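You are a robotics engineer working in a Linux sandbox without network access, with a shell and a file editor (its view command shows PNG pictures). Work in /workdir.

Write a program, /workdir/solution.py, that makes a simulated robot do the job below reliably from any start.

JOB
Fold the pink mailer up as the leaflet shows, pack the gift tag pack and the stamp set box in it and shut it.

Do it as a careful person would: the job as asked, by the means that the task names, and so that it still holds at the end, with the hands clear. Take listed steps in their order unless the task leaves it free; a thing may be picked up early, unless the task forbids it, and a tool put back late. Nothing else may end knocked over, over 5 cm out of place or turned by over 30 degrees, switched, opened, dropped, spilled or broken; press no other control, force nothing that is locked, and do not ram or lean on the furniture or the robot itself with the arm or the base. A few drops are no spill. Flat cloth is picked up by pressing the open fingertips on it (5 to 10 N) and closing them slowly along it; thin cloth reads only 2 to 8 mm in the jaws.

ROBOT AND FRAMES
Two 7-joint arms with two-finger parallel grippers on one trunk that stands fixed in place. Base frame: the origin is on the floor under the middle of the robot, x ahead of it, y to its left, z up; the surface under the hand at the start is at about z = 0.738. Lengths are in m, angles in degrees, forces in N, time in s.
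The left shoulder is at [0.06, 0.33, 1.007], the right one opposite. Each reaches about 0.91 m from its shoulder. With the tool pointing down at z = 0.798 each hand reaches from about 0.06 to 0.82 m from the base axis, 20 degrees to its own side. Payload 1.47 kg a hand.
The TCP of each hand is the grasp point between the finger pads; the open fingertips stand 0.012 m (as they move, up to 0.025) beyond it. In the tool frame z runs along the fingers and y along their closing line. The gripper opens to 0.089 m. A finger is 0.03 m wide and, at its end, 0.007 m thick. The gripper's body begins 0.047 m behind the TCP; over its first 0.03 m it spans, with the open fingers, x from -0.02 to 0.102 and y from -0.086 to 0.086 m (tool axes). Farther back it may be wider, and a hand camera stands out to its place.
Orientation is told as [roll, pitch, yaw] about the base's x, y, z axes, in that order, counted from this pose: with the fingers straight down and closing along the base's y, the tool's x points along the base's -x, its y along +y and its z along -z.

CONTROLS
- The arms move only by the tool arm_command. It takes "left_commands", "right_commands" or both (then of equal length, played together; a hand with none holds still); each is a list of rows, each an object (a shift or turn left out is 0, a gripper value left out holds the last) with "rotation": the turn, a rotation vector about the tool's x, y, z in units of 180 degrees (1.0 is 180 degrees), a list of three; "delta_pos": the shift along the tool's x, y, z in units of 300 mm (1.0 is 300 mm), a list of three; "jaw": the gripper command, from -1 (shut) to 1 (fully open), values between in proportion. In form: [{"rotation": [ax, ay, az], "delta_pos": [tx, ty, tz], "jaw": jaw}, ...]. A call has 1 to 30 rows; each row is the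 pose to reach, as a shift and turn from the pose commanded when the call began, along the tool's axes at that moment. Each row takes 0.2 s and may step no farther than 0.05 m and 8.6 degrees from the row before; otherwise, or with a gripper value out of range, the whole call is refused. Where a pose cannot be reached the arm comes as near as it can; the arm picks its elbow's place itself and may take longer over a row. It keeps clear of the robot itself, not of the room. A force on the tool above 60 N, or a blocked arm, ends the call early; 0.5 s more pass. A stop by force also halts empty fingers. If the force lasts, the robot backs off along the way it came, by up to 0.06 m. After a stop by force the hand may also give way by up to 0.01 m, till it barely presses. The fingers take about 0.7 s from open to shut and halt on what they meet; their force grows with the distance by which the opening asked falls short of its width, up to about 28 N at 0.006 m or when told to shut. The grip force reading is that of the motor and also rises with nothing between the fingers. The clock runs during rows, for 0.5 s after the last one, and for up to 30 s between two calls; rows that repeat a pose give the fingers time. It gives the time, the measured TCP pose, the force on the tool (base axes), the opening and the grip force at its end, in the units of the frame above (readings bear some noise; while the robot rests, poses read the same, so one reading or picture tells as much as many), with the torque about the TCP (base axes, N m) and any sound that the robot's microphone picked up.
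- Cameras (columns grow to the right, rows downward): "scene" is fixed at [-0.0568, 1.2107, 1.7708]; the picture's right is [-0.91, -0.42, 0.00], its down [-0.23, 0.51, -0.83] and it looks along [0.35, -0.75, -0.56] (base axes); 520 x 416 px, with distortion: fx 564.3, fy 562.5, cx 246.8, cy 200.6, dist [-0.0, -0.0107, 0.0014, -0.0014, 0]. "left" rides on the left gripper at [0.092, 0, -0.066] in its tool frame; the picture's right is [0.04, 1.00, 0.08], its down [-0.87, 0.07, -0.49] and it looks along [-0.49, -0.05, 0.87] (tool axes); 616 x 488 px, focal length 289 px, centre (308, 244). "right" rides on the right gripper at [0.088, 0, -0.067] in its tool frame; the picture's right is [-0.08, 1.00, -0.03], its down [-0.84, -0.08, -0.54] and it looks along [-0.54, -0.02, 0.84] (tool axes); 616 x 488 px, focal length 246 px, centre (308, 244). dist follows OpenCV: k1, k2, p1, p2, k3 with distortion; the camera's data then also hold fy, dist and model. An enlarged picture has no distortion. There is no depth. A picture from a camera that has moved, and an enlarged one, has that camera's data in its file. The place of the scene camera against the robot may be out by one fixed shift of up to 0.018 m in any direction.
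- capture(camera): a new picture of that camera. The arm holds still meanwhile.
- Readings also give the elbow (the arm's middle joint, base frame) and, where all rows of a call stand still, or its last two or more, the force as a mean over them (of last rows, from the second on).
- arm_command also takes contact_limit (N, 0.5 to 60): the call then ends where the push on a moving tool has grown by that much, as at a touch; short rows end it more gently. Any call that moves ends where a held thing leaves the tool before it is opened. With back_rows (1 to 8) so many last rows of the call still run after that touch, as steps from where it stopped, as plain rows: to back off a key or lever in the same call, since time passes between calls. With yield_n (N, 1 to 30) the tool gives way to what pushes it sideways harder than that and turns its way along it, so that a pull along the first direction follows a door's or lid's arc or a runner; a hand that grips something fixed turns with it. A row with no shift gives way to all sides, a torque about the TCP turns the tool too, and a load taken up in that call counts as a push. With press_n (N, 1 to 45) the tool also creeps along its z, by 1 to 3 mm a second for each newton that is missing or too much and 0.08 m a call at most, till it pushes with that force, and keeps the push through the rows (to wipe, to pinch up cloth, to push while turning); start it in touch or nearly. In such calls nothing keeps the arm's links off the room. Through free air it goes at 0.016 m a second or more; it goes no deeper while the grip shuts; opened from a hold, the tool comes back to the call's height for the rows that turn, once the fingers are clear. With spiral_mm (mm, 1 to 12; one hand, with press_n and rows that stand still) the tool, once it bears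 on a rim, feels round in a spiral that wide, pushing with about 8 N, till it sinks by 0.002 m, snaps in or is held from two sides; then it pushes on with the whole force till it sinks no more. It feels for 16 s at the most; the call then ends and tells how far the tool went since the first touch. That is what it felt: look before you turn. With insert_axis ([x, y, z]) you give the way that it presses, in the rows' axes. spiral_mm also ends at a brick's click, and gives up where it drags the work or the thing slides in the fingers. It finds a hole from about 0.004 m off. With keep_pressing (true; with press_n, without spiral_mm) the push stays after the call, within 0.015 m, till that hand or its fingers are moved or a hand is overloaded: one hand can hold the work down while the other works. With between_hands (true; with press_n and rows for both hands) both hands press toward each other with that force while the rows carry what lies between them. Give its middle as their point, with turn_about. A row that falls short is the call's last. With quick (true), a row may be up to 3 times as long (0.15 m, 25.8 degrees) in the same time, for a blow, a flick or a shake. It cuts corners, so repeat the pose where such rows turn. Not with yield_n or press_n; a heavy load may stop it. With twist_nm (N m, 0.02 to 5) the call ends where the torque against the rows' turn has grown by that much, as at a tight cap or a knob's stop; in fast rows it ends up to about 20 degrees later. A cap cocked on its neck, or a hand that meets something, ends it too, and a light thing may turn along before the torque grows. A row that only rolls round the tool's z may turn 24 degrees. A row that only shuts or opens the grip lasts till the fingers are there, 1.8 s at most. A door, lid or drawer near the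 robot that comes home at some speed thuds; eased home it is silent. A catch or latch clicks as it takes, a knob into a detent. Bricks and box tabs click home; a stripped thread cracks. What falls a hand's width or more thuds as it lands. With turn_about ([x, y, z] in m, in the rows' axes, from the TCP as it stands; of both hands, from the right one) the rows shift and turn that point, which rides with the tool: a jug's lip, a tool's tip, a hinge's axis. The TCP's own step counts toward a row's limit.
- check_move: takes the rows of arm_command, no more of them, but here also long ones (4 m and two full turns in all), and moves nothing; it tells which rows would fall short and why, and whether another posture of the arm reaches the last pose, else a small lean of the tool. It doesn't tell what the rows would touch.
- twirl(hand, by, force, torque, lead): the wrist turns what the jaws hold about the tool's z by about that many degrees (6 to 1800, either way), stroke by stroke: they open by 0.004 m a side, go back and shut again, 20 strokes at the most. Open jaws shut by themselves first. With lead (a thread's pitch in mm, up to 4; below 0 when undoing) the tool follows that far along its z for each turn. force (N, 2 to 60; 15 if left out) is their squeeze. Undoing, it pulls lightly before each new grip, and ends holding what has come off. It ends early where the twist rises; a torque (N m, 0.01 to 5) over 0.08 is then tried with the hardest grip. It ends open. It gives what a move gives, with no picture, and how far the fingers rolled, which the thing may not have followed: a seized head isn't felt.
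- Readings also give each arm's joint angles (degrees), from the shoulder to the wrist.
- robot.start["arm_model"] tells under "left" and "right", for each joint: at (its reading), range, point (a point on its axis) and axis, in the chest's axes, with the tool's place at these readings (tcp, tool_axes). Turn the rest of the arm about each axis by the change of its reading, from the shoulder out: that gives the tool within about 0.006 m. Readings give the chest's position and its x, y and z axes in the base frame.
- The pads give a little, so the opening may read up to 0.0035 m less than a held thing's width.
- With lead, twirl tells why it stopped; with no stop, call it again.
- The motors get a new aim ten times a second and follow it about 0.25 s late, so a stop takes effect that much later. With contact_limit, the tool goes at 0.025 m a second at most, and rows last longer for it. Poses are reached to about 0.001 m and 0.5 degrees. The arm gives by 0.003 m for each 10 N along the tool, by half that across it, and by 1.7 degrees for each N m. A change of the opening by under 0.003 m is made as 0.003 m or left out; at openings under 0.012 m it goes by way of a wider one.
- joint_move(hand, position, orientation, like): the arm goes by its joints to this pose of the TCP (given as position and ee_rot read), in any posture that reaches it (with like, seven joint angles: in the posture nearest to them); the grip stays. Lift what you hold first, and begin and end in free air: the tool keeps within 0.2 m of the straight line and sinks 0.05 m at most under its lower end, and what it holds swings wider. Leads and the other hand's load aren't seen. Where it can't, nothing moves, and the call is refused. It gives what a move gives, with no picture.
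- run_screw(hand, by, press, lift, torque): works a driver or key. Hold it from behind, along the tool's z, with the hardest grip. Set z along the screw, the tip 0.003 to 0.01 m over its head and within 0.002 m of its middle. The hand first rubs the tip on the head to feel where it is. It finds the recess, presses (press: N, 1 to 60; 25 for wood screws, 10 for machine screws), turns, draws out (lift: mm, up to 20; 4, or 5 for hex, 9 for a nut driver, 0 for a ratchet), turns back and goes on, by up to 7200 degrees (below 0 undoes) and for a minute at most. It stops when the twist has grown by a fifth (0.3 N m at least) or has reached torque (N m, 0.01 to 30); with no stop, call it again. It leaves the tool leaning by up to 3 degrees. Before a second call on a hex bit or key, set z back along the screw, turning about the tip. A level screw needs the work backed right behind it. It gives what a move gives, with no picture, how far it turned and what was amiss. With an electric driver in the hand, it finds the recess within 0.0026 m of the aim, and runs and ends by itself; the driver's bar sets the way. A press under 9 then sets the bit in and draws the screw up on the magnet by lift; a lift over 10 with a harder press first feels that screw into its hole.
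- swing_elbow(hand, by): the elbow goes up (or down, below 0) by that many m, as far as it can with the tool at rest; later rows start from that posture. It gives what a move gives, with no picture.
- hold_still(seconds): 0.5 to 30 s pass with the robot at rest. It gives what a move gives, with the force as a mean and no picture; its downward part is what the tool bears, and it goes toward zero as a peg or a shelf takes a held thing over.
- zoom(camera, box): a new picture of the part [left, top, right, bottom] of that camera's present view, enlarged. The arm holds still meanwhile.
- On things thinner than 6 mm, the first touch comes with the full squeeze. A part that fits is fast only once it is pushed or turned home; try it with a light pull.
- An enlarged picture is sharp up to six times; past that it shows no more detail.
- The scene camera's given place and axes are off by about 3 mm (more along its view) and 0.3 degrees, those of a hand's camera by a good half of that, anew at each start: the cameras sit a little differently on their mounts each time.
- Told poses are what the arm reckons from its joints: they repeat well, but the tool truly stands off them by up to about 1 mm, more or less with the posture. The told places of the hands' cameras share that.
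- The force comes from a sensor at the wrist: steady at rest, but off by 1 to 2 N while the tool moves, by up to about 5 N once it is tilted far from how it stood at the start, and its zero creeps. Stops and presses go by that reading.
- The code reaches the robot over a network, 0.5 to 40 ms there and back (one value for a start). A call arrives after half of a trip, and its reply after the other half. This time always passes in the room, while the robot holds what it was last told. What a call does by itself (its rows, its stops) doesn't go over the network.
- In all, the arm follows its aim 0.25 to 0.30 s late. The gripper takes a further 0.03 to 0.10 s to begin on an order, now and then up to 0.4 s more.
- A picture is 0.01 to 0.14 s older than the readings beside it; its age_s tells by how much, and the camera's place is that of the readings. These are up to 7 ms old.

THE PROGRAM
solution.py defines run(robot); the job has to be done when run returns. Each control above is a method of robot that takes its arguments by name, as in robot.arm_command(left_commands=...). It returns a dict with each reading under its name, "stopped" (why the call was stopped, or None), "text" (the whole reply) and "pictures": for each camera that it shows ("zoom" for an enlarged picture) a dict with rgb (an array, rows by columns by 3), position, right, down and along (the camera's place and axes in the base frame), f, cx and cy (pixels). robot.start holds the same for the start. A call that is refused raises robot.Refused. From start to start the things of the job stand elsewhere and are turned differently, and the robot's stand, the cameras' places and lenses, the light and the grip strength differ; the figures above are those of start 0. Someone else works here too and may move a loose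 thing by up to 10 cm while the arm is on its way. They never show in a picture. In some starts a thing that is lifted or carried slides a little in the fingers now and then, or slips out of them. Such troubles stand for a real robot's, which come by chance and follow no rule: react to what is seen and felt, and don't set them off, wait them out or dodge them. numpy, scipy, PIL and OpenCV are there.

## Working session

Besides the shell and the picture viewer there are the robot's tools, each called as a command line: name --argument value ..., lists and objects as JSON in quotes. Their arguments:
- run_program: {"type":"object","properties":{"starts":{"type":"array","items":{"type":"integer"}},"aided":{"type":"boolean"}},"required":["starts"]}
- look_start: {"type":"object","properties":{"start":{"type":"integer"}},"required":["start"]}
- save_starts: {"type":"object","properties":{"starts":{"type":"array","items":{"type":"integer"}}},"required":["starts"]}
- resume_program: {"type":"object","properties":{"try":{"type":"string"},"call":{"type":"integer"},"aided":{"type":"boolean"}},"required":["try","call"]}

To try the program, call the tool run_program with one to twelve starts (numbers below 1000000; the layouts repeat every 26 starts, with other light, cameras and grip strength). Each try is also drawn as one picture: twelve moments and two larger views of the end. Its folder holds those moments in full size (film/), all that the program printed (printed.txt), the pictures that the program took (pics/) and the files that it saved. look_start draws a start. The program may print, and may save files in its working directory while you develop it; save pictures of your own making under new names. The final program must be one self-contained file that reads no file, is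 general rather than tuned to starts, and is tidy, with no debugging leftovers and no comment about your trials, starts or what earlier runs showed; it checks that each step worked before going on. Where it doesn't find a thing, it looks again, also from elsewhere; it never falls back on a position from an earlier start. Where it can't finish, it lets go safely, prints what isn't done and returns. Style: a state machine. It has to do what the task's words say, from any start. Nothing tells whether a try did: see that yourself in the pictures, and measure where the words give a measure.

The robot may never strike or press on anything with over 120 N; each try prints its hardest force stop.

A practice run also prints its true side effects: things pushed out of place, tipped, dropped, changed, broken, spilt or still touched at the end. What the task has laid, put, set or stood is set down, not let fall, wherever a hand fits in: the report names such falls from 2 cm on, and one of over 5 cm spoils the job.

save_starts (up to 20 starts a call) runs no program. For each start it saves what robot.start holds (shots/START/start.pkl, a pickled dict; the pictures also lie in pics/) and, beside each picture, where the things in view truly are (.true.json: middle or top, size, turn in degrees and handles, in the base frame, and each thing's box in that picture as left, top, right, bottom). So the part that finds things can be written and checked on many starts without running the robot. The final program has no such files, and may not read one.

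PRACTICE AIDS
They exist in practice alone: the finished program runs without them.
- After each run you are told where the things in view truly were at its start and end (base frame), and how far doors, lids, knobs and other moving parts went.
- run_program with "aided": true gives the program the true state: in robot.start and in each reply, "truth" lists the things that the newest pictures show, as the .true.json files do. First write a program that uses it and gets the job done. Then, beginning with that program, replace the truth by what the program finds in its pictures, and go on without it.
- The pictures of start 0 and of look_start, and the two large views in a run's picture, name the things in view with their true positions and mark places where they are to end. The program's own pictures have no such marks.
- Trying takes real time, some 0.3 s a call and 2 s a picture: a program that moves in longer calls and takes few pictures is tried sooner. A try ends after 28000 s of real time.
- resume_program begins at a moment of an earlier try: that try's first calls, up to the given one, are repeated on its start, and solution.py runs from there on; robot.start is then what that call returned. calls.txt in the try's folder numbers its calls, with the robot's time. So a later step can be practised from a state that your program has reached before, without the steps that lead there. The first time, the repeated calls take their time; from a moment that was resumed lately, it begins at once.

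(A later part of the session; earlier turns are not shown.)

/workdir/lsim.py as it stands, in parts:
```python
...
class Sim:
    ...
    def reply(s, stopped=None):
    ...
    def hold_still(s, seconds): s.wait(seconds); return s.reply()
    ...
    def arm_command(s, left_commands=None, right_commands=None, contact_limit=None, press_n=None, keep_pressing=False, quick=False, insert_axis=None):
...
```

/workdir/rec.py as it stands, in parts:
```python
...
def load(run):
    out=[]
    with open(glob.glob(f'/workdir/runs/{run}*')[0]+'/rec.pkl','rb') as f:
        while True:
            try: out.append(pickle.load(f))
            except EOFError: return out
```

```bash
cd /workdir && cat src/lib0.py src/shim.py && cat src/e6.py
```

```text
import math
import numpy as np
import cv2
from scipy.spatial.transform import Rotation as Rot

DOWN = np.diag([-1.0, 1.0, -1.0])
def rot(axis, deg):
    axis = np.asarray(axis, float)
    return Rot.from_rotvec(axis / np.linalg.norm(axis) * math.radians(deg)).as_matrix()
X, Y, Z = np.eye(3)
def V(*a): return np.array(a, float)

class Arms:
    def __init__(self, robot):
        self.robot = robot
        self.last = robot.start
        self.cmd = {}
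        for h in ('left', 'right'):
            self.sync(h)
    def measured(self, h):
        return (np.array(self.last[h + '_position']),
                Rot.from_euler('xyz', self.last[h + '_ee_rot'], degrees=True).as_matrix() @ DOWN)
    def force(self, h): return np.array(self.last[h + '_wrist_force'])
    def sync(self, h): self.cmd[h] = self.measured(h)
    def go(self, step=0.04, turn=8.0, **kw):
        paths = {h: kw.pop(h) for h in ('left', 'right') if h in kw}
        n = max(len(p) for p in paths.values())
        rows = {h: [] for h in paths}
        cur = {h: self.cmd[h] for h in paths}
        for i in range(n):
            k = 1; seg = {}
            for h, path in paths.items():
                w = path[min(i, len(path) - 1)]
                p = cur[h][0] if w[0] is None else np.asarray(w[0], float)
                R = cur[h][1] if w[1] is None else w[1]
                rv = Rot.from_matrix(cur[h][1].T @ R).as_rotvec()
                k = max(k, math.ceil(np.linalg.norm(p - cur[h][0]) / step - 1e-6), math.ceil(math.degrees(np.linalg.norm(rv)) / turn - 1e-6))
                seg[h] = (p, R, rv, w[2] if len(w) > 2 else None)
            for h, (p, R, rv, jaw) in seg.items():
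                for j in range(1, k + 1):
                    rows[h].append((cur[h][0] + (p - cur[h][0]) * j / k, cur[h][1] @ Rot.from_rotvec(rv * j / k).as_matrix(), jaw))
                cur[h] = (p, R)
        total = len(next(iter(rows.values())))
        for a in range(0, total, 30):
            args = {}
            for h in rows:
                p0, R0 = self.cmd[h]; out = []
                for p, R, jaw in rows[h][a:a + 30]:
                    row = {'delta_pos': (R0.T @ (p - p0) / 0.3).tolist(), 'rotation': (Rot.from_matrix(R0.T @ R).as_rotvec() / math.pi).tolist()}
                    if jaw is not None: row['jaw'] = float(np.clip(jaw / 0.0888 * 2 - 1, -1, 1))
                    out.append(row)
                args[h + '_commands'] = out
            self.last = self.robot.arm_command(**args, **kw)
            for h in rows:
                self.cmd[h] = rows[h][a:a + 30][-1][:2]
            extra = [l for l in self.last['text'].split('\n') if not l.startswith(('left_', 'right_', 'chest', 'time_s', 'left joints', 'right joints'))]
            if extra: log('   >>', extra)
            if any(np.linalg.norm(self.measured(h)[0] - self.cmd[h][0]) > 0.02 for h in rows) and not self.last['stopped']: raise RuntimeError('off ' + self.last['text'])
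            if self.last['stopped'] or 'press_n' in kw or 'yield_n' in kw:
                for h in rows: self.sync(h)
                if self.last['stopped']: return False
        return True

_log = open('log.txt', 'w')
def log(*a):
    print(*a, file=_log, flush=True)
np.set_printoptions(precision=4, suppress=True, linewidth=200)
def truth(r): return {t['name'].replace('pink mailer ', ''): t for t in r.get('truth', [])}
def short(n): return ''.join(w[0] for w in n.split()) if ' ' in n else n
def angles(r):
    t = truth(r); m = t.get('pink mailer')
    return (f"M{m['centre']} {m['yaw']} t{m['tilt']} " if m else '') + ' '.join(f"{short(k)}={v['now']:.0f}" for k, v in sorted(t.items()) if 'now' in v and abs(v['now']) > 0.4)
def true_frame(r):
    t = truth(r); m = t['pink mailer']
    c = np.array(m['centre']); yaw = m['yaw']
    return c, rot(Z, yaw)
def tipz(w): return float(np.interp(w, [0, 0.015, 0.03, 0.045, 0.06, 0.075, 0.0888], [0.024, 0.0247, 0.0245, 0.0232, 0.0208, 0.0170, 0.012]))
def pose_at(point, R, tool_pt): return point - R @ np.asarray(tool_pt, float), R

# ---- development only: record replies, replay them up to a resumed call
import pickle as _pk, os as _os, time as _time
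class _Shim:
    def __init__(self, robot, old, upto):
        self._r = robot; self.Refused = robot.Refused; self._old = []; self._n = 0
        self._f = open('rec.pkl', 'wb')
        if old:
            with open(f'/workdir/runs/{old}/rec.pkl', 'rb') as f:
                self._old = [_pk.load(f) for _ in range(upto + 1)]
        self.start = self._old.pop(0)[1] if old else robot.start
        self._put('start', self.start)
    def _put(self, name, r): _pk.dump((name, r), self._f); self._f.flush()
    def __getattr__(self, name):
        def call(**kw):
            self._n += 1; CALL[0] = self._n
            if self._old:
                n, r = self._old.pop(0)
                assert n == name, f'replay differs at call {self._n}: {n} vs {name}'
                if not self._old: log('=== RESUMED')
            else:
                try: r = getattr(self._r, name)(**kw)
                except self.Refused as e: r = str(e)
            self._put(name, r)
            if isinstance(r, str): raise self.Refused(r)
            if 'truth' in r: TRUTH[0] = r
            return r
        return call
CALL = [0]; TRUTH = [{}]
_run = run
def run(robot):
    t0 = _time.time()
    try: _run(_Shim(robot, *RESUME))
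    finally: log('real time %.0f' % (_time.time() - t0))
def run(robot):
    A = Arms(robot)
    c, M = true_frame(robot.start)
    def st(tag, hs=('right',)):
        s = f'#{CALL[0]} ' + tag
        for h in hs:
            s += f" {h[0]} p={A.measured(h)[0]} F={A.force(h)} T={A.last[h+'_moment']}"
        log(s, angles(A.last))
    def W(u, v, z): return c + M @ V(u, v, z)
    D = lambda a: rot(Z, a) @ DOWN
    A.go(left=[(V(0.45, 0.3, 1.0), D(90))], right=[(None, D(-120))], turn=20, quick=True)
    A.go(left=[(V(0.45, 0.3, 1.0), D(135)), (None, D(180))], right=[(W(0, 0.0, 0.15), D(-180)), (W(0, 0.0, 0.025), None)], turn=23, step=0.08, quick=True)
    A.go(right=[(W(0, 0.0, 0.0), None)], contact_limit=4); st('touch')
    A.go(right=[(None, None)] * 3, press_n=22); st('press')
    p = A.cmd['right'][0]
    A.go(right=[(p - X * 0.04, None)], step=0.01, press_n=22); st('drag')
    A.go(right=[(None, D(-160))], step=0.015, turn=4, press_n=22); st('turn+20')
    A.go(right=[(None, D(-180))], step=0.015, turn=10, press_n=22); st('turn-20')
    A.go(right=[(A.cmd['right'][0] + Z * 0.04, None)])
    c[:], M[:] = true_frame(A.last)
    A.go(left=[(W(-0.13, 0.0, 0.04), D(180), 0)], right=[(W(0.13, 0, 0.04), D(-180), 0)])
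    A.go(left=[(W(-0.13, 0.0, 0.027), D(180), 0)], right=[(W(0.13, 0, 0.027), D(-180), 0)])
    B = ('left', 'right')
    A.go(left=[(None, None)] * 3, right=[(None, None)] * 3, press_n=10); st('press', B)
    for turn, n in ((25, 6), (-40, 5)):
        P = {h: [(c + rot(Z, a) @ (A.cmd[h][0] - c), rot(Z, a) @ A.cmd[h][1]) for a in np.linspace(0, turn, n + 1)[1:]] for h in B}
        A.go(**P, press_n=10, turn=8.5); st('turn %d' % turn, B)
```

View /workdir/pics/m.png

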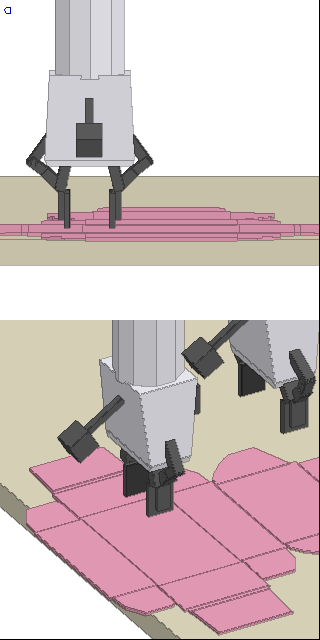

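View /workdir/start0/pics/000_scene.png

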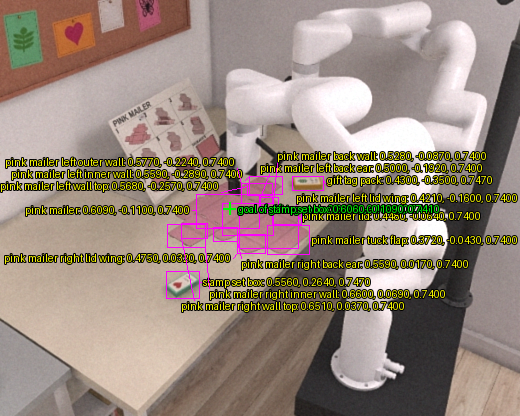

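```bash
cd /workdir && ls pics runs/013_start7 runs/013_start7/film shots/7 shots/7/pics && cat src/e5.py src/e4.py && cat shots/7/pics/000_scene.true.json | head -120
```

```text
pics:
blank_ortho.png
m.png
scenes.png

runs/013_start7:
calls.txt
film
film.png
log.txt
pics
printed.txt
rec.pkl
solution.py

runs/013_start7/film:
00_0s.png
01_0s.png
02_6s.png
03_6s.png
04_6s.png
05_11s.png
06_11s.png
07_16s.png
08_16s.png
09_16s.png
10_21s.png
11_21s.png

shots/7:
pics
start.pkl

shots/7/pics:
000_left.json
000_left.png
000_left.true.json
000_right.json
000_right.png
000_right.true.json
000_scene.json
000_scene.png
000_scene.true.json
def run(robot):
    A = Arms(robot)
    c, M = true_frame(robot.start)
    def st(tag, hs=('left',)):
        s = f'#{CALL[0]} ' + tag
        for h in hs:
            s += f" {h[0]} e={np.round(M.T @ (A.measured(h)[0] - A.cmd[h][0]) * 1000, 1)} F={np.round(M.T @ A.force(h), 1)}"
        log(s, angles(A.last))
    def W(u, v, z): return c + M @ V(u, v, z)
    def fw(): return truth(A.last)['front wall']['now']
    D = lambda a: rot(Z, a) @ DOWN
    A.go(left=[(V(0.45, 0.25, 1.0), D(135)), (None, D(270))], right=[(None, D(-135)), (None, D(-270))], turn=23, quick=True)
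    A.go(right=[(W(0, 0.01, 0.03), D(-180))], turn=20, step=0.06, quick=True)
    A.go(right=[(W(0, 0.01, 0.0), None)], contact_limit=4); st('touch', ['right'])
    A.go(right=[(None, None)] * 3, press_n=6); st('press', ['right'])
    p = A.cmd['right'][0]
    A.go(right=[(p - X * 0.04, None), (None, D(-160))], step=0.015, turn=5, press_n=6); st('turn+20', ['right'])
    p = A.cmd['right'][0]
    dy = -89 - truth(A.last)['pink mailer']['yaw']
    A.go(right=[(None, D(-160 + dy))], step=0.015, turn=5, press_n=6); st('turn %d' % dy, ['right'])
    p = A.cmd['right'][0]
    A.go(right=[(p + X * (0.415 - truth(A.last)['pink mailer']['centre'][0]), None)], step=0.015, press_n=6); st('drag', ['right'])
    A.go(right=[(A.cmd['right'][0] + Z * 0.04, None)])
    c[:], M[:] = true_frame(A.last)
    U, Vv = M[:, 0], M[:, 1]

    RR = rot(U, -12) @ D(-174)
    hp = V(0.014, 0, 0.0115)
    RL = rot(U, 50) @ D(186)
    lp = V(0.015, 0, 0.0235)
    A.go(left=[(*pose_at(W(-0.02, -0.14, 0.05), RL, lp), 0)], right=[pose_at(W(-0.02, 0.03, 0.015), RR, hp)]); st('above')
    A.go(right=[pose_at(W(-0.02, 0.03, -0.01), RR, hp)], contact_limit=4); st('r touch')
    A.go(right=[(None, None)] * 4, press_n=25, keep_pressing=True); st('r press')
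    c[:] = true_frame(A.last)[0]
    robot.capture(camera='left')
    P = lambda v, z: pose_at(W(-0.02, v, z), RL, lp)
    def arc(a):
        r = np.interp(a, [30, 60], [0.054, 0.046])
        return P(-0.054 - r * math.cos(math.radians(a)), r * math.sin(math.radians(a)))
    A.go(left=[P(-0.125, -0.01), arc(-8)], step=0.02); st('under')
    now = -8
    for a, b0 in ((20, -8), (45, 0), (70, 15), (90, 25), (110, 35), (130, 45)):
        A.go(left=[arc(b) for b in np.linspace(now, a, 2 + (a - now) // 15)[1:]] + [(None, None)] * 2); st('fold %d' % a)
        if now == 55: A.last = robot.hold_still(seconds=5); st('held')
        now = b0
        c[:2] = true_frame(A.last)[0][:2]
        A.go(left=[arc(a - 15)] + [(None, None)] * 2); st('  -15')
        A.go(left=[arc(b) for b in np.linspace(a - 15, now, 2 + (a - now) // 20)[1:]]); st('  release')

    for hold in (0, 0, 5, 10, 20, 30):
        A.go(left=[arc(b) for b in np.linspace(50, 130, 6)] + [(None, None)] * 2); st('fold')
        if hold: A.last = robot.hold_still(seconds=hold); st('held %d' % hold)
        A.go(left=[arc(b) for b in np.linspace(110, 50, 4)]); st('  release %.1f' % fw())
def run(robot):
    A = Arms(robot)
    c, M = true_frame(robot.start)
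    def st(tag, hs=('left',)):
        s = f'#{CALL[0]} ' + tag
        for h in hs:
            s += f" {h[0]} e={np.round(M.T @ (A.measured(h)[0] - A.cmd[h][0]) * 1000, 1)} F={np.round(M.T @ A.force(h), 1)}"
        log(s, angles(A.last))
    def W(u, v, z): return c + M @ V(u, v, z)
    def fw(): return truth(A.last)['front wall']['now']
    D = lambda a: rot(Z, a) @ DOWN
    A.go(left=[(V(0.45, 0.25, 1.0), D(135)), (None, D(270))], right=[(None, D(-135)), (None, D(-270))], turn=23, quick=True)
    A.go(right=[(W(0, 0.01, 0.03), D(-180))], turn=20, step=0.06, quick=True)
    A.go(right=[(W(0, 0.01, 0.0), None)], contact_limit=4); st('touch', ['right'])
    A.go(right=[(None, None)] * 3, press_n=6); st('press', ['right'])
    p = A.cmd['right'][0]
    A.go(right=[(p - X * 0.04, None), (None, D(-160))], step=0.015, turn=5, press_n=6); st('turn+20', ['right'])
    p = A.cmd['right'][0]
    dy = -89 - truth(A.last)['pink mailer']['yaw']
    A.go(right=[(None, D(-160 + dy))], step=0.015, turn=5, press_n=6); st('turn %d' % dy, ['right'])
    p = A.cmd['right'][0]
    A.go(right=[(p + X * (0.415 - truth(A.last)['pink mailer']['centre'][0]), None)], step=0.015, press_n=6); st('drag', ['right'])
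    A.go(right=[(A.cmd['right'][0] + Z * 0.04, None)])
    c[:], M[:] = true_frame(A.last)
    U, Vv = M[:, 0], M[:, 1]

    RR = rot(U, -12) @ D(-174)
    hp = V(0.014, 0, 0.0115)
    RL = rot(U, 50) @ D(186)
    lp = V(0.015, 0, 0.0235)
    A.go(left=[(*pose_at(W(-0.02, -0.14, 0.05), RL, lp), 0)], right=[pose_at(W(-0.02, 0.03, 0.015), RR, hp)]); st('above')
    A.go(right=[pose_at(W(-0.02, 0.03, -0.01), RR, hp)], contact_limit=4); st('r touch')
    A.go(right=[(None, None)] * 4, press_n=25, keep_pressing=True); st('r press')
    c[:] = true_frame(A.last)[0]
    robot.capture(camera='left')
    P = lambda v, z: pose_at(W(-0.02, v, z), RL, lp)
    def arc(a):
        r = np.interp(a, [30, 60], [0.054, 0.046])
        return P(-0.054 - r * math.cos(math.radians(a)), r * math.sin(math.radians(a)))
    A.go(left=[P(-0.125, -0.01), arc(-8)], step=0.02); st('under')
    now = -8
    for a, b0 in ((20, -8), (45, 0), (70, 15), (90, 25), (110, 35), (130, 45), (150, 55), (150, 55)):
        A.go(left=[arc(b) for b in np.linspace(now, a, 2 + (a - now) // 15)[1:]] + [(None, None)] * 2); st('fold %d' % a)
        if now == 55: A.last = robot.hold_still(seconds=5); st('held')
        now = b0
        c[:2] = true_frame(A.last)[0][:2]
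        A.go(left=[arc(a - 15)] + [(None, None)] * 2); st('  -15')
        A.go(left=[arc(b) for b in np.linspace(a - 15, now, 2 + (a - now) // 20)[1:]]); st('  release')
    A.last = robot.hold_still(seconds=10); st('wait')
    robot.capture(camera='left'); robot.capture(camera='right')
{"time_s": 0.0, "things": [{"name": "pink mailer", "centre": [0.512, 0.016, 0.751], "size": [0.176, 0.108, 0.003], "yaw": -84.0, "tilt": 0, "foot_top_z": [0.749, 0.752], "box": [251, 191, 317, 256]}, {"name": "gift tag pack", "centre": [0.59, 0.325, 0.758], "size": [0.05, 0.088, 0.017], "yaw": 155.0, "tilt": 0, "foot_top_z": [0.749, 0.766], "box": [160, 309, 225, 370]}, {"name": "pink mailer inside", "top": [0.516, 0.016, 0.752], "size": [0.132, 0.081], "yaw": -84.0}, {"name": "stamp set box", "centre": [0.516, -0.27, 0.757], "size": [0.044, 0.076, 0.016], "yaw": 103.0, "tilt": 0, "foot_top_z": [0.749, 0.765], "box": [293, 134, 319, 150]}, {"name": "pink mailer right front ear", "centre": [0.441, -0.101, 0.751], "handles": [[0.446, -0.118, 0.751]], "moves": "turns", "axis": [-0.99, -0.1, 0.0], "pivot": [0.436, -0.077, 0.751], "now": -0.0, "shut_open": [90.0, 0.0], "box": [319, 183, 347, 199]}, {"name": "pink mailer right inner wall", "centre": [0.531, -0.169, 0.751], "handles": [[0.533, -0.192, 0.751]], "moves": "turns", "axis": [-0.99, -0.1, 0.0], "pivot": [0.528, -0.139, 0.751], "now": 0.0, "shut_open": [90.0, 0.0], "box": [271, 157, 315, 176]}, {"name": "pink mailer right wall top", "centre": [0.528, -0.136, 0.751], "moves": "turns", "axis": [-0.99, -0.1, 0.0], "pivot": [0.527, -0.133, 0.751], "now": 0.0, "shut_open": [90.0, 0.0], "box": [271, 172, 313, 178]}, {"name": "pink mailer left front ear", "centre": [0.418, 0.115, 0.751], "handles": [[0.42, 0.134, 0.751]], "moves": "turns", "axis":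 [0.99, 0.1, 0.0], "pivot": [0.419, 0.092, 0.751], "now": -0.0, "shut_open": [90.0, 0.0], "box": [312, 254, 345, 278]}, {"name": "pink mailer left wall top", "centre": [0.497, 0.168, 0.751], "moves": "turns", "axis": [0.99, 0.1, 0.0], "pivot": [0.497, 0.164, 0.751], "now": 0.0, "shut_open": [90.0, 0.0], "box": [247, 274, 307, 283]}, {"name": "pink mailer left inner wall", "centre": [0.493, 0.201, 0.751], "handles": [[0.491, 0.223, 0.751]], "moves": "turns", "axis": [0.99, 0.1, 0.0], "pivot": [0.496, 0.171, 0.751], "now": 0.0, "shut_open": [90.0, 0.0], "box": [243, 276, 307, 311]}, {"name": "pink mailer right outer wall", "centre": [0.524, -0.103, 0.751], "moves": "turns", "axis": [-0.99, -0.1, 0.0], "pivot": [0.521, -0.072, 0.751], "now": -0.0, "shut_open": [90.0, 0.0], "box": [265, 174, 320, 195]}, {"name": "pink mailer left outer wall", "centre": [0.5, 0.134, 0.751], "moves": "turns", "axis": [0.99, 0.1, 0.0], "pivot": [0.503, 0.104, 0.751], "now": -0.0, "shut_open": [90.0, 0.0], "box": [246, 249, 312, 281]}, {"name": "pink mailer left back ear", "centre": [0.584, 0.132, 0.751], "handles": [[0.578, 0.15, 0.751]], "moves": "turns", "axis": [0.99, 0.1, 0.0], "pivot": [0.588, 0.109, 0.751], "now": 0.0, "shut_open": [90.0, 0.0], "box": [219, 244, 251, 268]}, {"name": "pink mailer front wall", "centre": [0.428, 0.007, 0.751], "moves": "turns", "axis": [-0.1, 0.99, 0.0], "pivot": [0.458, 0.01, 0.751], "now": 0.0, "shut_open": [90.0, 0.0], "box": [312, 197, 348, 259]}, {"name": "pink mailer right back ear", "centre": [0.606, -0.084, 0.751], "handles": [[0.604, -0.102, 0.751]], "moves": "turns", "axis": [-0.99, -0.1, 0.0], "pivot": [0.606, -0.06, 0.751], "now": 0.0, "shut_open": [90.0, 0.0], "box": [237, 176, 267, 191]}, {"name": "pink mailer back wall", "centre": [0.596, 0.024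, 0.751], "moves": "turns", "axis": [0.1, -0.99, 0.0], "pivot": [0.566, 0.021, 0.751], "now": -0.0, "shut_open": [90.0, 0.0], "box": [219, 189, 265, 249]}]}
```

```bash
cd /workdir && cat rec.py && python3 -c "
from rec import load
import numpy as np
for i,(n,r) in enumerate(load('013')):
    print(i,n,r['time_s'],r['right_position'],r['right_ee_rot'],r['right_wrist_force'],r['right_grip_width'],r['stopped'])
print(r['text'])
"; cut -c1-260 runs/013_start7/calls.txt | head -5; cat runs/013_start7/log.txt
```

```text
import pickle,glob
def load(run):
    out=[]
    with open(glob.glob(f'/workdir/runs/{run}*')[0]+'/rec.pkl','rb') as f:
        while True:
            try: out.append(pickle.load(f))
            except EOFError: return out
0 start 0.0 [0.4265, -0.1793, 0.9997] [0.0, 0.0, 0.1] [0.0, 0.0, 0.0] 0.0888 None
1 arm_command 2.1 [0.4265, -0.1792, 0.9997] [0.0, -0.1, -120.3] [0.1, 0.1, -0.1] 0.0888 None
2 arm_command 4.4 [0.5122, 0.0165, 0.7762] [0.1, -0.1, 179.9] [0.2, 0.0, -0.2] 0.0888 None
3 arm_command 5.8 [0.5121, 0.0167, 0.7639] [0.0, -0.1, 179.9] [0.2, 0.2, 0.6] 0.0888 stopped in row 1 (right hand): the force on the tool changed by as much as was asked; the commanded pose now lies on the row's line, as far along as the tool got
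4 arm_command 7.0 [0.5148, 0.019, 0.7633] [0.1, 0.3, 179.8] [-4.6, -2.8, 19.8] 0.0892 None
5 arm_command 8.3 [0.4818, 0.0189, 0.762] [-0.8, 0.8, 179.5] [5.4, -0.3, 18.9] 0.0907 None
6 arm_command 10.1 [0.4778, 0.0207, 0.7593] [-0.1, 0.1, -160.5] [0.2, 1.2, 18.9] 0.0916 None
7 arm_command 11.0 [0.4766, 0.0215, 0.7562] [0.0, -0.2, -178.4] [-1.0, 0.5, 17.9] 0.0916 None
8 arm_command 11.9 [0.4732, 0.0168, 0.7833] [0.7, -0.9, -179.0] [0.0, 0.2, 0.0] 0.0888 stopped in row 1 (right hand): the held thing left the tool; the commanded pose is now the measured one
9 arm_command 14.6 [0.4931, -0.1123, 0.7905] [0.0, -0.1, -179.9] [0.3, 0.0, -0.1] 0.0 None
10 arm_command 16.2 [0.4927, -0.1122, 0.7769] [0.0, -0.1, -179.9] [0.0, 0.1, 0.0] 0.0 None
11 arm_command 17.3 [0.4942, -0.1121, 0.776] [-0.1, 0.1, -179.9] [-3.5, -2.9, 11.2] 0.0 None
12 arm_command 19.1 [0.5473, -0.0937, 0.7761] [-0.2, 0.2, -155.1] [-2.6, -2.7, 9.0] 0.0 None
13 arm_command 20.8 [0.4645, -0.1102, 0.7759] [-0.4, 0.7, 165.1] [3.1, -0.1, 10.4] 0.0 None
time_s: 20.8
left_position: [0.5007, 0.1433, 0.7762]
left_ee_rot: [0.2, 0.0, 165.0]
left_wrist_force: [-3.1, 1.7, 9.3]
left_moment: [-0.04, 0.12, -0.05]
left_grip_width: 0.0
left_finger_force: 21.7
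left_joint angles: [21.8, 19.7, 1.1, 126.6, -0.3, 33.7, 8.1]
left_elbow: [0.197, 0.274, 1.2651]
right_position: [0.4645, -0.1102, 0.7759]
right_ee_rot: [-0.4, 0.7, 165.1]
right_wrist_force: [3.1, -0.1, 10.4]
right_moment: [0.08, 0.06, 0.02]
right_grip_width: 0.0
right_finger_force: 22.1
right_joint angles: [48.1, 17.9, -19.1, 131.2, 10.8, 31.5, 35.7]
right_elbow: [0.1651, -0.2388, 1.27]
left joints allow a turn about the tool's z of: [220.0, -210.0]
right joints allow a turn about the tool's z of: [170.0, -260.0]
chest position: [-0.0003, -0.0002, 1.007]
chest axes: [[1.0, -0.0001, 0.0003], [0.0001, 1.0, 0.0], [-0.0003, 0.0, 1.0]]
1 2.1 s arm_command
2 4.4 s arm_command
3 5.8 s arm_command
4 7.0 s arm_command
5 8.3 s arm_command
   >> ["stopped in row 1 (right hand): the force on the tool changed by as much as was asked; the commanded pose now lies on the row's line, as far along as the tool got"]
#3 touch r p=[0.5121 0.0167 0.7639] F=[0.2 0.2 0.6] T=[0.02, 0.01, 0.0] M[0.513, 0.016, 0.751] -84.0 t0 
#4 press r p=[0.5148 0.019  0.7633] F=[-4.6 -2.8 19.8] T=[-0.34, 0.17, -0.04] M[0.516, 0.018, 0.751] -84.0 t0 
#5 drag r p=[0.4818 0.0189 0.762 ] F=[ 5.4 -0.3 18.9] T=[0.05, 0.14, -0.03] M[0.483, 0.02, 0.751] -84.0 t0 
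#6 turn+20 r p=[0.4778 0.0207 0.7593] F=[ 0.2  1.2 18.9] T=[0.01, 0.01, -0.41] M[0.482, 0.02, 0.751] -84.0 t0 
#7 turn-20 r p=[0.4766 0.0215 0.7562] F=[-1.   0.5 17.9] T=[0.01, 0.02, 0.3] M[0.482, 0.02, 0.751] -84.0 t0 
   >> ['stopped in row 1 (right hand): the held thing left the tool; the commanded pose is now the measured one']
#11 press l p=[0.4684 0.1458 0.7764] F=[-3.3  3.  12. ] T=[-0.02, 0.13, 0.0] r p=[ 0.4942 -0.1121  0.776 ] F=[-3.5 -2.9 11.2] T=[-0.05, 0.06, 0.03] M[0.481, 0.017, 0.751] -84.0 t0 
#12 turn 25 l p=[0.4172 0.1286 0.7764] F=[ 1.6  1.9 10.1] T=[0.0, 0.04, -0.07] r p=[ 0.5473 -0.0937  0.7761] F=[-2.6 -2.7  9. ] T=[-0.07, 0.04, 0.02] M[0.483, 0.016, 0.751] -62.0 t0 
#13 turn -40 l p=[0.5007 0.1433 0.7762] F=[-3.1  1.7  9.3] T=[-0.04, 0.12, -0.05] r p=[ 0.4645 -0.1102  0.7759] F=[ 3.1 -0.1 10.4] T=[0.08, 0.06, 0.02] M[0.483, 0.017, 0.751] -96.0 t0 
real time 26
```

```bash
cd /workdir && mkdir -p old && mv src/e*.py src/lib0.py old/ && cat > src/head.py <<'EOF'
"""Fold the pink mailer, pack the gift tag pack and the stamp set box in it, and shut it.

Lengths are in mm and angles in degrees, except at the robot's interface.  The mailer's frame lies under
the middle of its floor: u runs along the front wall to the right, v toward the lid, z up.
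"""
import math
import re

import cv2
import numpy as np
from scipy.spatial.transform import Rotation

HANDS = ('left', 'right')
OTHER = {'left': 'right', 'right': 'left'}
SIDE = {'left': -1, 'right': 1}
X, Y, Z = np.eye(3)


def sin(angle):
    return np.sin(np.radians(angle))


def cos(angle):
    return np.cos(np.radians(angle))


def wrap(angle, period=360):
    return (angle + period / 2) % period - period / 2


def bearing(vector):
    return math.degrees(math.atan2(vector[1], vector[0]))


def rotation(vector):
    """Matrix of a rotation vector given in degrees."""
    return cv2.Rodrigues(np.radians(np.asarray(vector, float)))[0]


def rotation_vector(matrix):
    return np.degrees(Rotation.from_matrix(matrix).as_rotvec())


class Trouble(Exception):
    """A step did not work out."""


EOF
cat > src/motion.py <<'EOF'
# ---------------------------------------------------------------- moving the hands

DOWN = np.diag([-1.0, 1.0, -1.0])
FULL_JAW = 88.8
GIVE = 0.25                     # mm that the arm yields for each newton


def finger_reach(jaw):
    """How far the fingertips stand beyond the TCP at this opening."""
    return np.interp(jaw, [0, 15, 30, 45, 60, 75, FULL_JAW], [24, 24.7, 24.5, 23.2, 20.8, 17, 12])


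class Pose:
    """A hand's pose, told by a point at its fingertips.

    yaw counts on past a half turn, so that blends stay in the wrist's range; lean is a level rotation vector.
    spot names the point: (x, y, finger) is that far from the tip of finger 1 or -1, or from midway for 0.
    """

    def __init__(self, point, yaw, lean=(0, 0), jaw=0.0, spot=(0, 0, 0)):
        self.values = np.r_[point, yaw, lean, jaw, spot].astype(float)
        self.point, self.yaw, self.lean, self.jaw, self.spot = self.values[:3], yaw, self.values[4:6], jaw, spot
        self.axes = rotation([*lean, 0]) @ rotation(Z * yaw) @ DOWN
        self.tcp = self.point - self.axes @ [spot[0], spot[1] + spot[2] * jaw / 2, finger_reach(jaw)]

    @classmethod
    def of_axes(cls, point, axes, near_yaw, jaw, spot=(0, 0, 0)):
        turn = axes @ DOWN
        hinge = np.cross(Z, turn[:, 2])
        lean = hinge / max(np.linalg.norm(hinge), 1e-9) * math.degrees(math.atan2(np.linalg.norm(hinge), turn[2, 2]))
        yaw = bearing((rotation(-lean) @ turn)[:, 0])
        return cls(point, near_yaw + wrap(yaw - near_yaw), lean[:2], jaw, spot)

    def blend(self, other, share):
        values = self.values + (other.values - self.values) * share
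        return Pose(values[:3], values[3], values[4:6], values[6], values[7:])

    def but(self, shift=0, jaw=None):
        return Pose(self.point + shift, self.yaw, self.lean, self.jaw if jaw is None else jaw, self.spot)


class Frame:
    """A level frame on the table; heading is the bearing of its v axis."""

    def __init__(self, origin, heading):
        self.origin, self.heading = np.array(origin, float), heading
        self.axes = rotation(Z * (heading - 90))

    def to_base(self, point):
        return self.origin + np.asarray(point) @ self.axes.T

    def from_base(self, point):
        return (np.asarray(point) - self.origin) @ self.axes

    def pose(self, hand, u, v, z, spin, out=0, front=0, jaw=0, spot=(0, 0, 0)):
        """A pose that mirrors with the hand: u counts toward that hand's side.

        The camera faces the front at spin 0, the middle at 90, the back at 180 and the hand's side at 270.
        The hand leans to its side by out and to the front by front.
        """
        side = SIDE[hand]
        yaw = self.heading - side * spin
        lean = rotation(self.axes[:, 0] * front) @ rotation(self.axes[:, 1] * side * out)
        return Pose.of_axes(self.to_base([side * u, v, z]), lean @ rotation(Z * yaw) @ DOWN, yaw, jaw,
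                            (spot[0], -side * spot[1], -side * spot[2]))


class Hands:
    """Turns paths of poses into rows for arm_command and keeps track of the commanded poses."""

    def __init__(self, robot):
        self.robot, self.reply, self.heard = robot, robot.start, ''
        self.pose, self.aim = {}, {}
        for hand in HANDS:
            spin = self.reply[f'{hand}_joint angles'][6] + 150
            self.take_measured(hand, 360 - spin if hand == 'left' and spin > 30 else -spin, self.opening(hand))

    def measured(self, hand):
        axes = Rotation.from_euler('xyz', self.reply[f'{hand}_ee_rot'], degrees=True).as_matrix() @ DOWN
        return np.array(self.reply[f'{hand}_position']) * 1000, axes

    def force(self, hand):
        return np.array(self.reply[f'{hand}_wrist_force'])

    def opening(self, hand):
        return self.reply[f'{hand}_grip_width'] * 1000

    def take_measured(self, hand, near_yaw, jaw):
        tcp, axes = self.measured(hand)
        self.pose[hand] = Pose.of_axes(tcp + axes[:, 2] * finger_reach(jaw), axes, near_yaw, jaw)
        self.aim[hand] = tcp - GIVE * self.force(hand), axes

    def wait(self, seconds):
        self.reply = self.robot.hold_still(seconds=seconds)
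        self.heard += self.reply['text']

    def steps(self, paths, stride, swing):
        """Cuts the paths, which are played together, into steps of at most stride mm and swing degrees."""
        steps, last = [], {hand: self.pose[hand] for hand in paths}
        for index in range(max(map(len, paths.values()))):
            goal = {hand: path[min(index, len(path) - 1)] for hand, path in paths.items()}
            count = 1
            for hand in paths:
                fine = [last[hand].blend(goal[hand], share) for share in np.linspace(0, 1, 9)]
                for a, b in zip(fine, fine[1:]):
                    need = max(np.linalg.norm(b.tcp - a.tcp) / stride, abs(b.jaw - a.jaw) / 20,
                               np.linalg.norm(rotation_vector(a.axes.T @ b.axes)) / swing)
                    count = max(count, math.ceil(8 * need - 0.01))
            steps += [{hand: last[hand].blend(goal[hand], (i + 1) / count) for hand in paths} for i in range(count)]
            last = goal
        return steps

    def row(self, hand, pose):
        tcp, axes = self.aim[hand]
        return {'delta_pos': ((pose.tcp - tcp) @ axes / 300).tolist(),
                'rotation': (rotation_vector(axes.T @ pose.axes) / 180).tolist(),
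                'jaw': float(np.clip(2 * pose.jaw / FULL_JAW - 1, -1, 1))}

    def move(self, paths, stride=30, swing=8, holding=False, **options):
        """Plays {hand: poses}.  Returns False where the touch asked for with contact_limit ended it."""
        steps = self.steps(paths, stride, swing)
        while steps:
            batch = steps[:30]
            rows = {f'{hand}_commands': [self.row(hand, step[hand]) for step in batch] for hand in paths}
            self.reply = self.robot.arm_command(**rows, **options)
            self.heard += self.reply['text']
            stopped = self.reply['stopped'] or ''
            row = re.search(r'row (\d+)', stopped)
            done = int(row.group(1)) if row else len(batch)
            for hand, goal in batch[done - 1].items():
                tcp, axes = self.measured(hand)
                if stopped or 'press_n' in options:
                    self.take_measured(hand, goal.yaw, goal.jaw)
                elif np.linalg.norm(tcp - goal.tcp) > 14:
                    self.take_measured(hand, goal.yaw, goal.jaw)
                    raise Trouble(f'the {hand} hand fell short of its place')
                else:
                    self.pose[hand], self.aim[hand] = goal, (goal.tcp, goal.axes)
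                    off = max(np.linalg.norm(tcp - goal.tcp), 2 * np.linalg.norm(rotation_vector(axes.T @ goal.axes)))
                    if off > 1 and np.linalg.norm(self.force(hand)) < 4:
                        self.aim[hand] = tcp, axes
            if 'as much as was asked' in stopped:
                return False
            if stopped and (holding or 'left the tool' not in stopped):
                raise Trouble(stopped)
            steps = steps[done:]
        return True

    def travel(self, paths):
        """A fast move through free air."""
        self.move(paths, stride=80, swing=22, quick=True)

    def press(self, hand, pose, force):
        """Sets the fingertips down at this pose and leaves them pressing."""
        self.move({hand: [pose.but(Z * 2)]})
        self.move({hand: [pose] * 3}, press_n=force, keep_pressing=True)


EOF
python3 - <<'EOF'
import pickle
for s in range(13):
    r=pickle.load(open(f'/workdir/shots/{s}/start.pkl','rb'))
    print(s, r['left_ee_rot'], r['left_joint angles'], r["left joints allow a turn about the tool's z of"] if "left joints allow a turn about the tool's z of" in r else '', r['right_ee_rot'], r['right_joint angles'], r.get("right joints allow a turn about the tool's z of"))
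print(r['arm_model']['left']['range'], r['arm_model']['right']['range'])
import sys; sys.path.insert(0,'/workdir')
from rec import load
for i,(n,r) in enumerate(load('013')[:4]):
    print(r['left_ee_rot'], r['left_joint angles'], r.get("left joints allow a turn about the tool's z of"), r['right_ee_rot'], r['right_joint angles'], r.get("right joints allow a turn about the tool's z of"))
EOF
```

```text
0 [0.0, 0.0, -0.1] [44.7, -8.2, -15.6, 116.7, -2.3, 71.2, -150.1]  [0.0, 0.0, 0.0] [86.5, -42.4, -54.2, 123.6, -33.3, 85.4, -136.1] None
1 [0.0, 0.0, 0.0] [6.8, 14.0, 22.3, 96.5, -5.6, 70.6, -149.6]  [-0.1, -0.1, 0.0] [80.8, -48.2, -57.9, 125.7, -39.3, 86.1, -142.8] None
2 [0.0, -0.1, 0.0] [30.0, -5.3, 0.2, 108.5, 0.0, 76.7, -149.8]  [-0.1, 0.0, 0.1] [70.1, -33.4, -50.6, 121.2, -25.5, 82.4, -151.9] None
3 [-0.1, -0.1, 0.0] [-64.7, -21.7, 55.2, 126.0, 19.3, 67.9, 161.0]  [0.1, -0.1, 0.0] [10.9, 5.7, 19.5, 107.8, -2.0, 66.8, -148.9] None
4 [0.0, 0.0, 0.0] [35.7, -10.0, 4.0, 113.4, 0.7, 76.5, -140.6]  [0.0, -0.1, 0.1] [-63.3, -28.9, 41.2, 120.5, 18.8, 82.4, 151.5] None
5 [0.0, 0.0, -0.1] [24.8, -0.5, 8.5, 109.1, 0.1, 71.4, -146.8]  [0.1, -0.1, 0.1] [79.2, -46.6, -58.8, 119.4, -38.4, 89.3, -149.0] None
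6 [0.0, 0.0, 0.0] [-59.1, -26.8, 43.3, 124.5, 18.6, 76.4, 156.5]  [0.0, 0.0, 0.0] [29.7, 3.7, 6.3, 107.4, -0.4, 69.0, -143.9] None
7 [0.0, 0.0, 0.1] [51.6, -15.9, -25.1, 123.2, -7.1, 71.3, -150.4]  [0.0, 0.0, 0.1] [66.4, -20.1, -39.0, 127.0, -13.4, 69.4, -146.2] None
8 [0.0, -0.1, 0.0] [-56.1, -25.2, 41.1, 122.3, 16.7, 77.7, 158.5]  [-0.2, -0.1, -0.1] [-30.3, -32.1, 2.1, 114.3, 1.1, 97.6, 151.8] None
9 [-0.1, 0.0, 0.0] [70.7, -30.9, -42.3, 127.4, -20.7, 77.3, -142.6]  [0.0, 0.0, 0.0] [-43.2, -15.1, 3.2, 113.6, 0.9, 81.5, 139.8] None
10 [0.1, 0.1, 0.2] [62.6, -43.9, -35.0, 126.2, -23.5, 92.0, -144.9]  [0.1, 0.2, 0.0] [-66.6, -41.5, 25.0, 138.2, 16.4, 81.1, 130.0] None
11 [0.0, 0.0, 0.1] [35.1, -10.0, 4.3, 109.6, 0.7, 80.4, -140.7]  [0.0, 0.0, 0.0] [-68.1, -30.5, 42.2, 118.0, 20.0, 85.9, 148.3] None
12 [0.1, 0.0, -0.1] [66.5, -14.0, -36.2, 115.9, -8.5, 75.7, -146.7]  [0.1, -0.1, -0.1] [89.4, -40.4, -50.2, 119.3, -29.9, 89.3, -132.6] None
[[-175.0, 175.0], [-116.0, 118.0], [-175.0, 175.0], [-3.0, 181.0], [-175.0, 175.0], [-95.0, 178.0], [-175.0, 175.0]] [[-175.0, 175.0], [-116.0, 118.0], [-175.0, 175.0], [-3.0, 181.0], [-175.0, 175.0], [-95.0, 178.0], [-175.0, 175.0]]
[0.0, 0.0, 0.1] [51.6, -15.9, -25.1, 123.2, -7.1, 71.3, -150.4] None [0.0, 0.0, 0.1] [66.4, -20.1, -39.0, 127.0, -13.4, 69.4, -146.2] None
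[0.1, 0.2, 90.0] [30.7, -17.8, -23.7, 128.1, -7.3, 68.5, -79.2] [140.0, -260.0] [0.0, -0.1, -120.3] [48.1, -16.6, -23.2, 127.2, -7.0, 68.3, -31.3] [210.0, -190.0]
[0.0, 0.0, -179.9] [17.6, -16.5, -11.8, 128.1, -3.6, 68.1, 7.7] [230.0, -170.0] [0.1, -0.1, 179.9] [51.4, 34.5, -15.5, 103.8, 12.7, 43.5, 29.3] [170.0, -250.0]
[0.0, 0.0, -179.9] [17.7, -16.5, -11.8, 128.1, -3.6, 68.1, 7.8] None [0.0, -0.1, 179.9] [50.9, 35.8, -15.0, 103.8, 13.1, 42.1, 29.0] [170.0, -250.0]
```

```bash
cd /workdir && ls src old && wc -l src/*.py
```

```text
old:
e1.py
e2.py
e3.py
e3head.py
e4.py
e5.py
e6.py
lib0.py

src:
head.py
motion.py
shim.py
   47 src/head.py
  158 src/motion.py
   34 src/shim.py
  239 total
```

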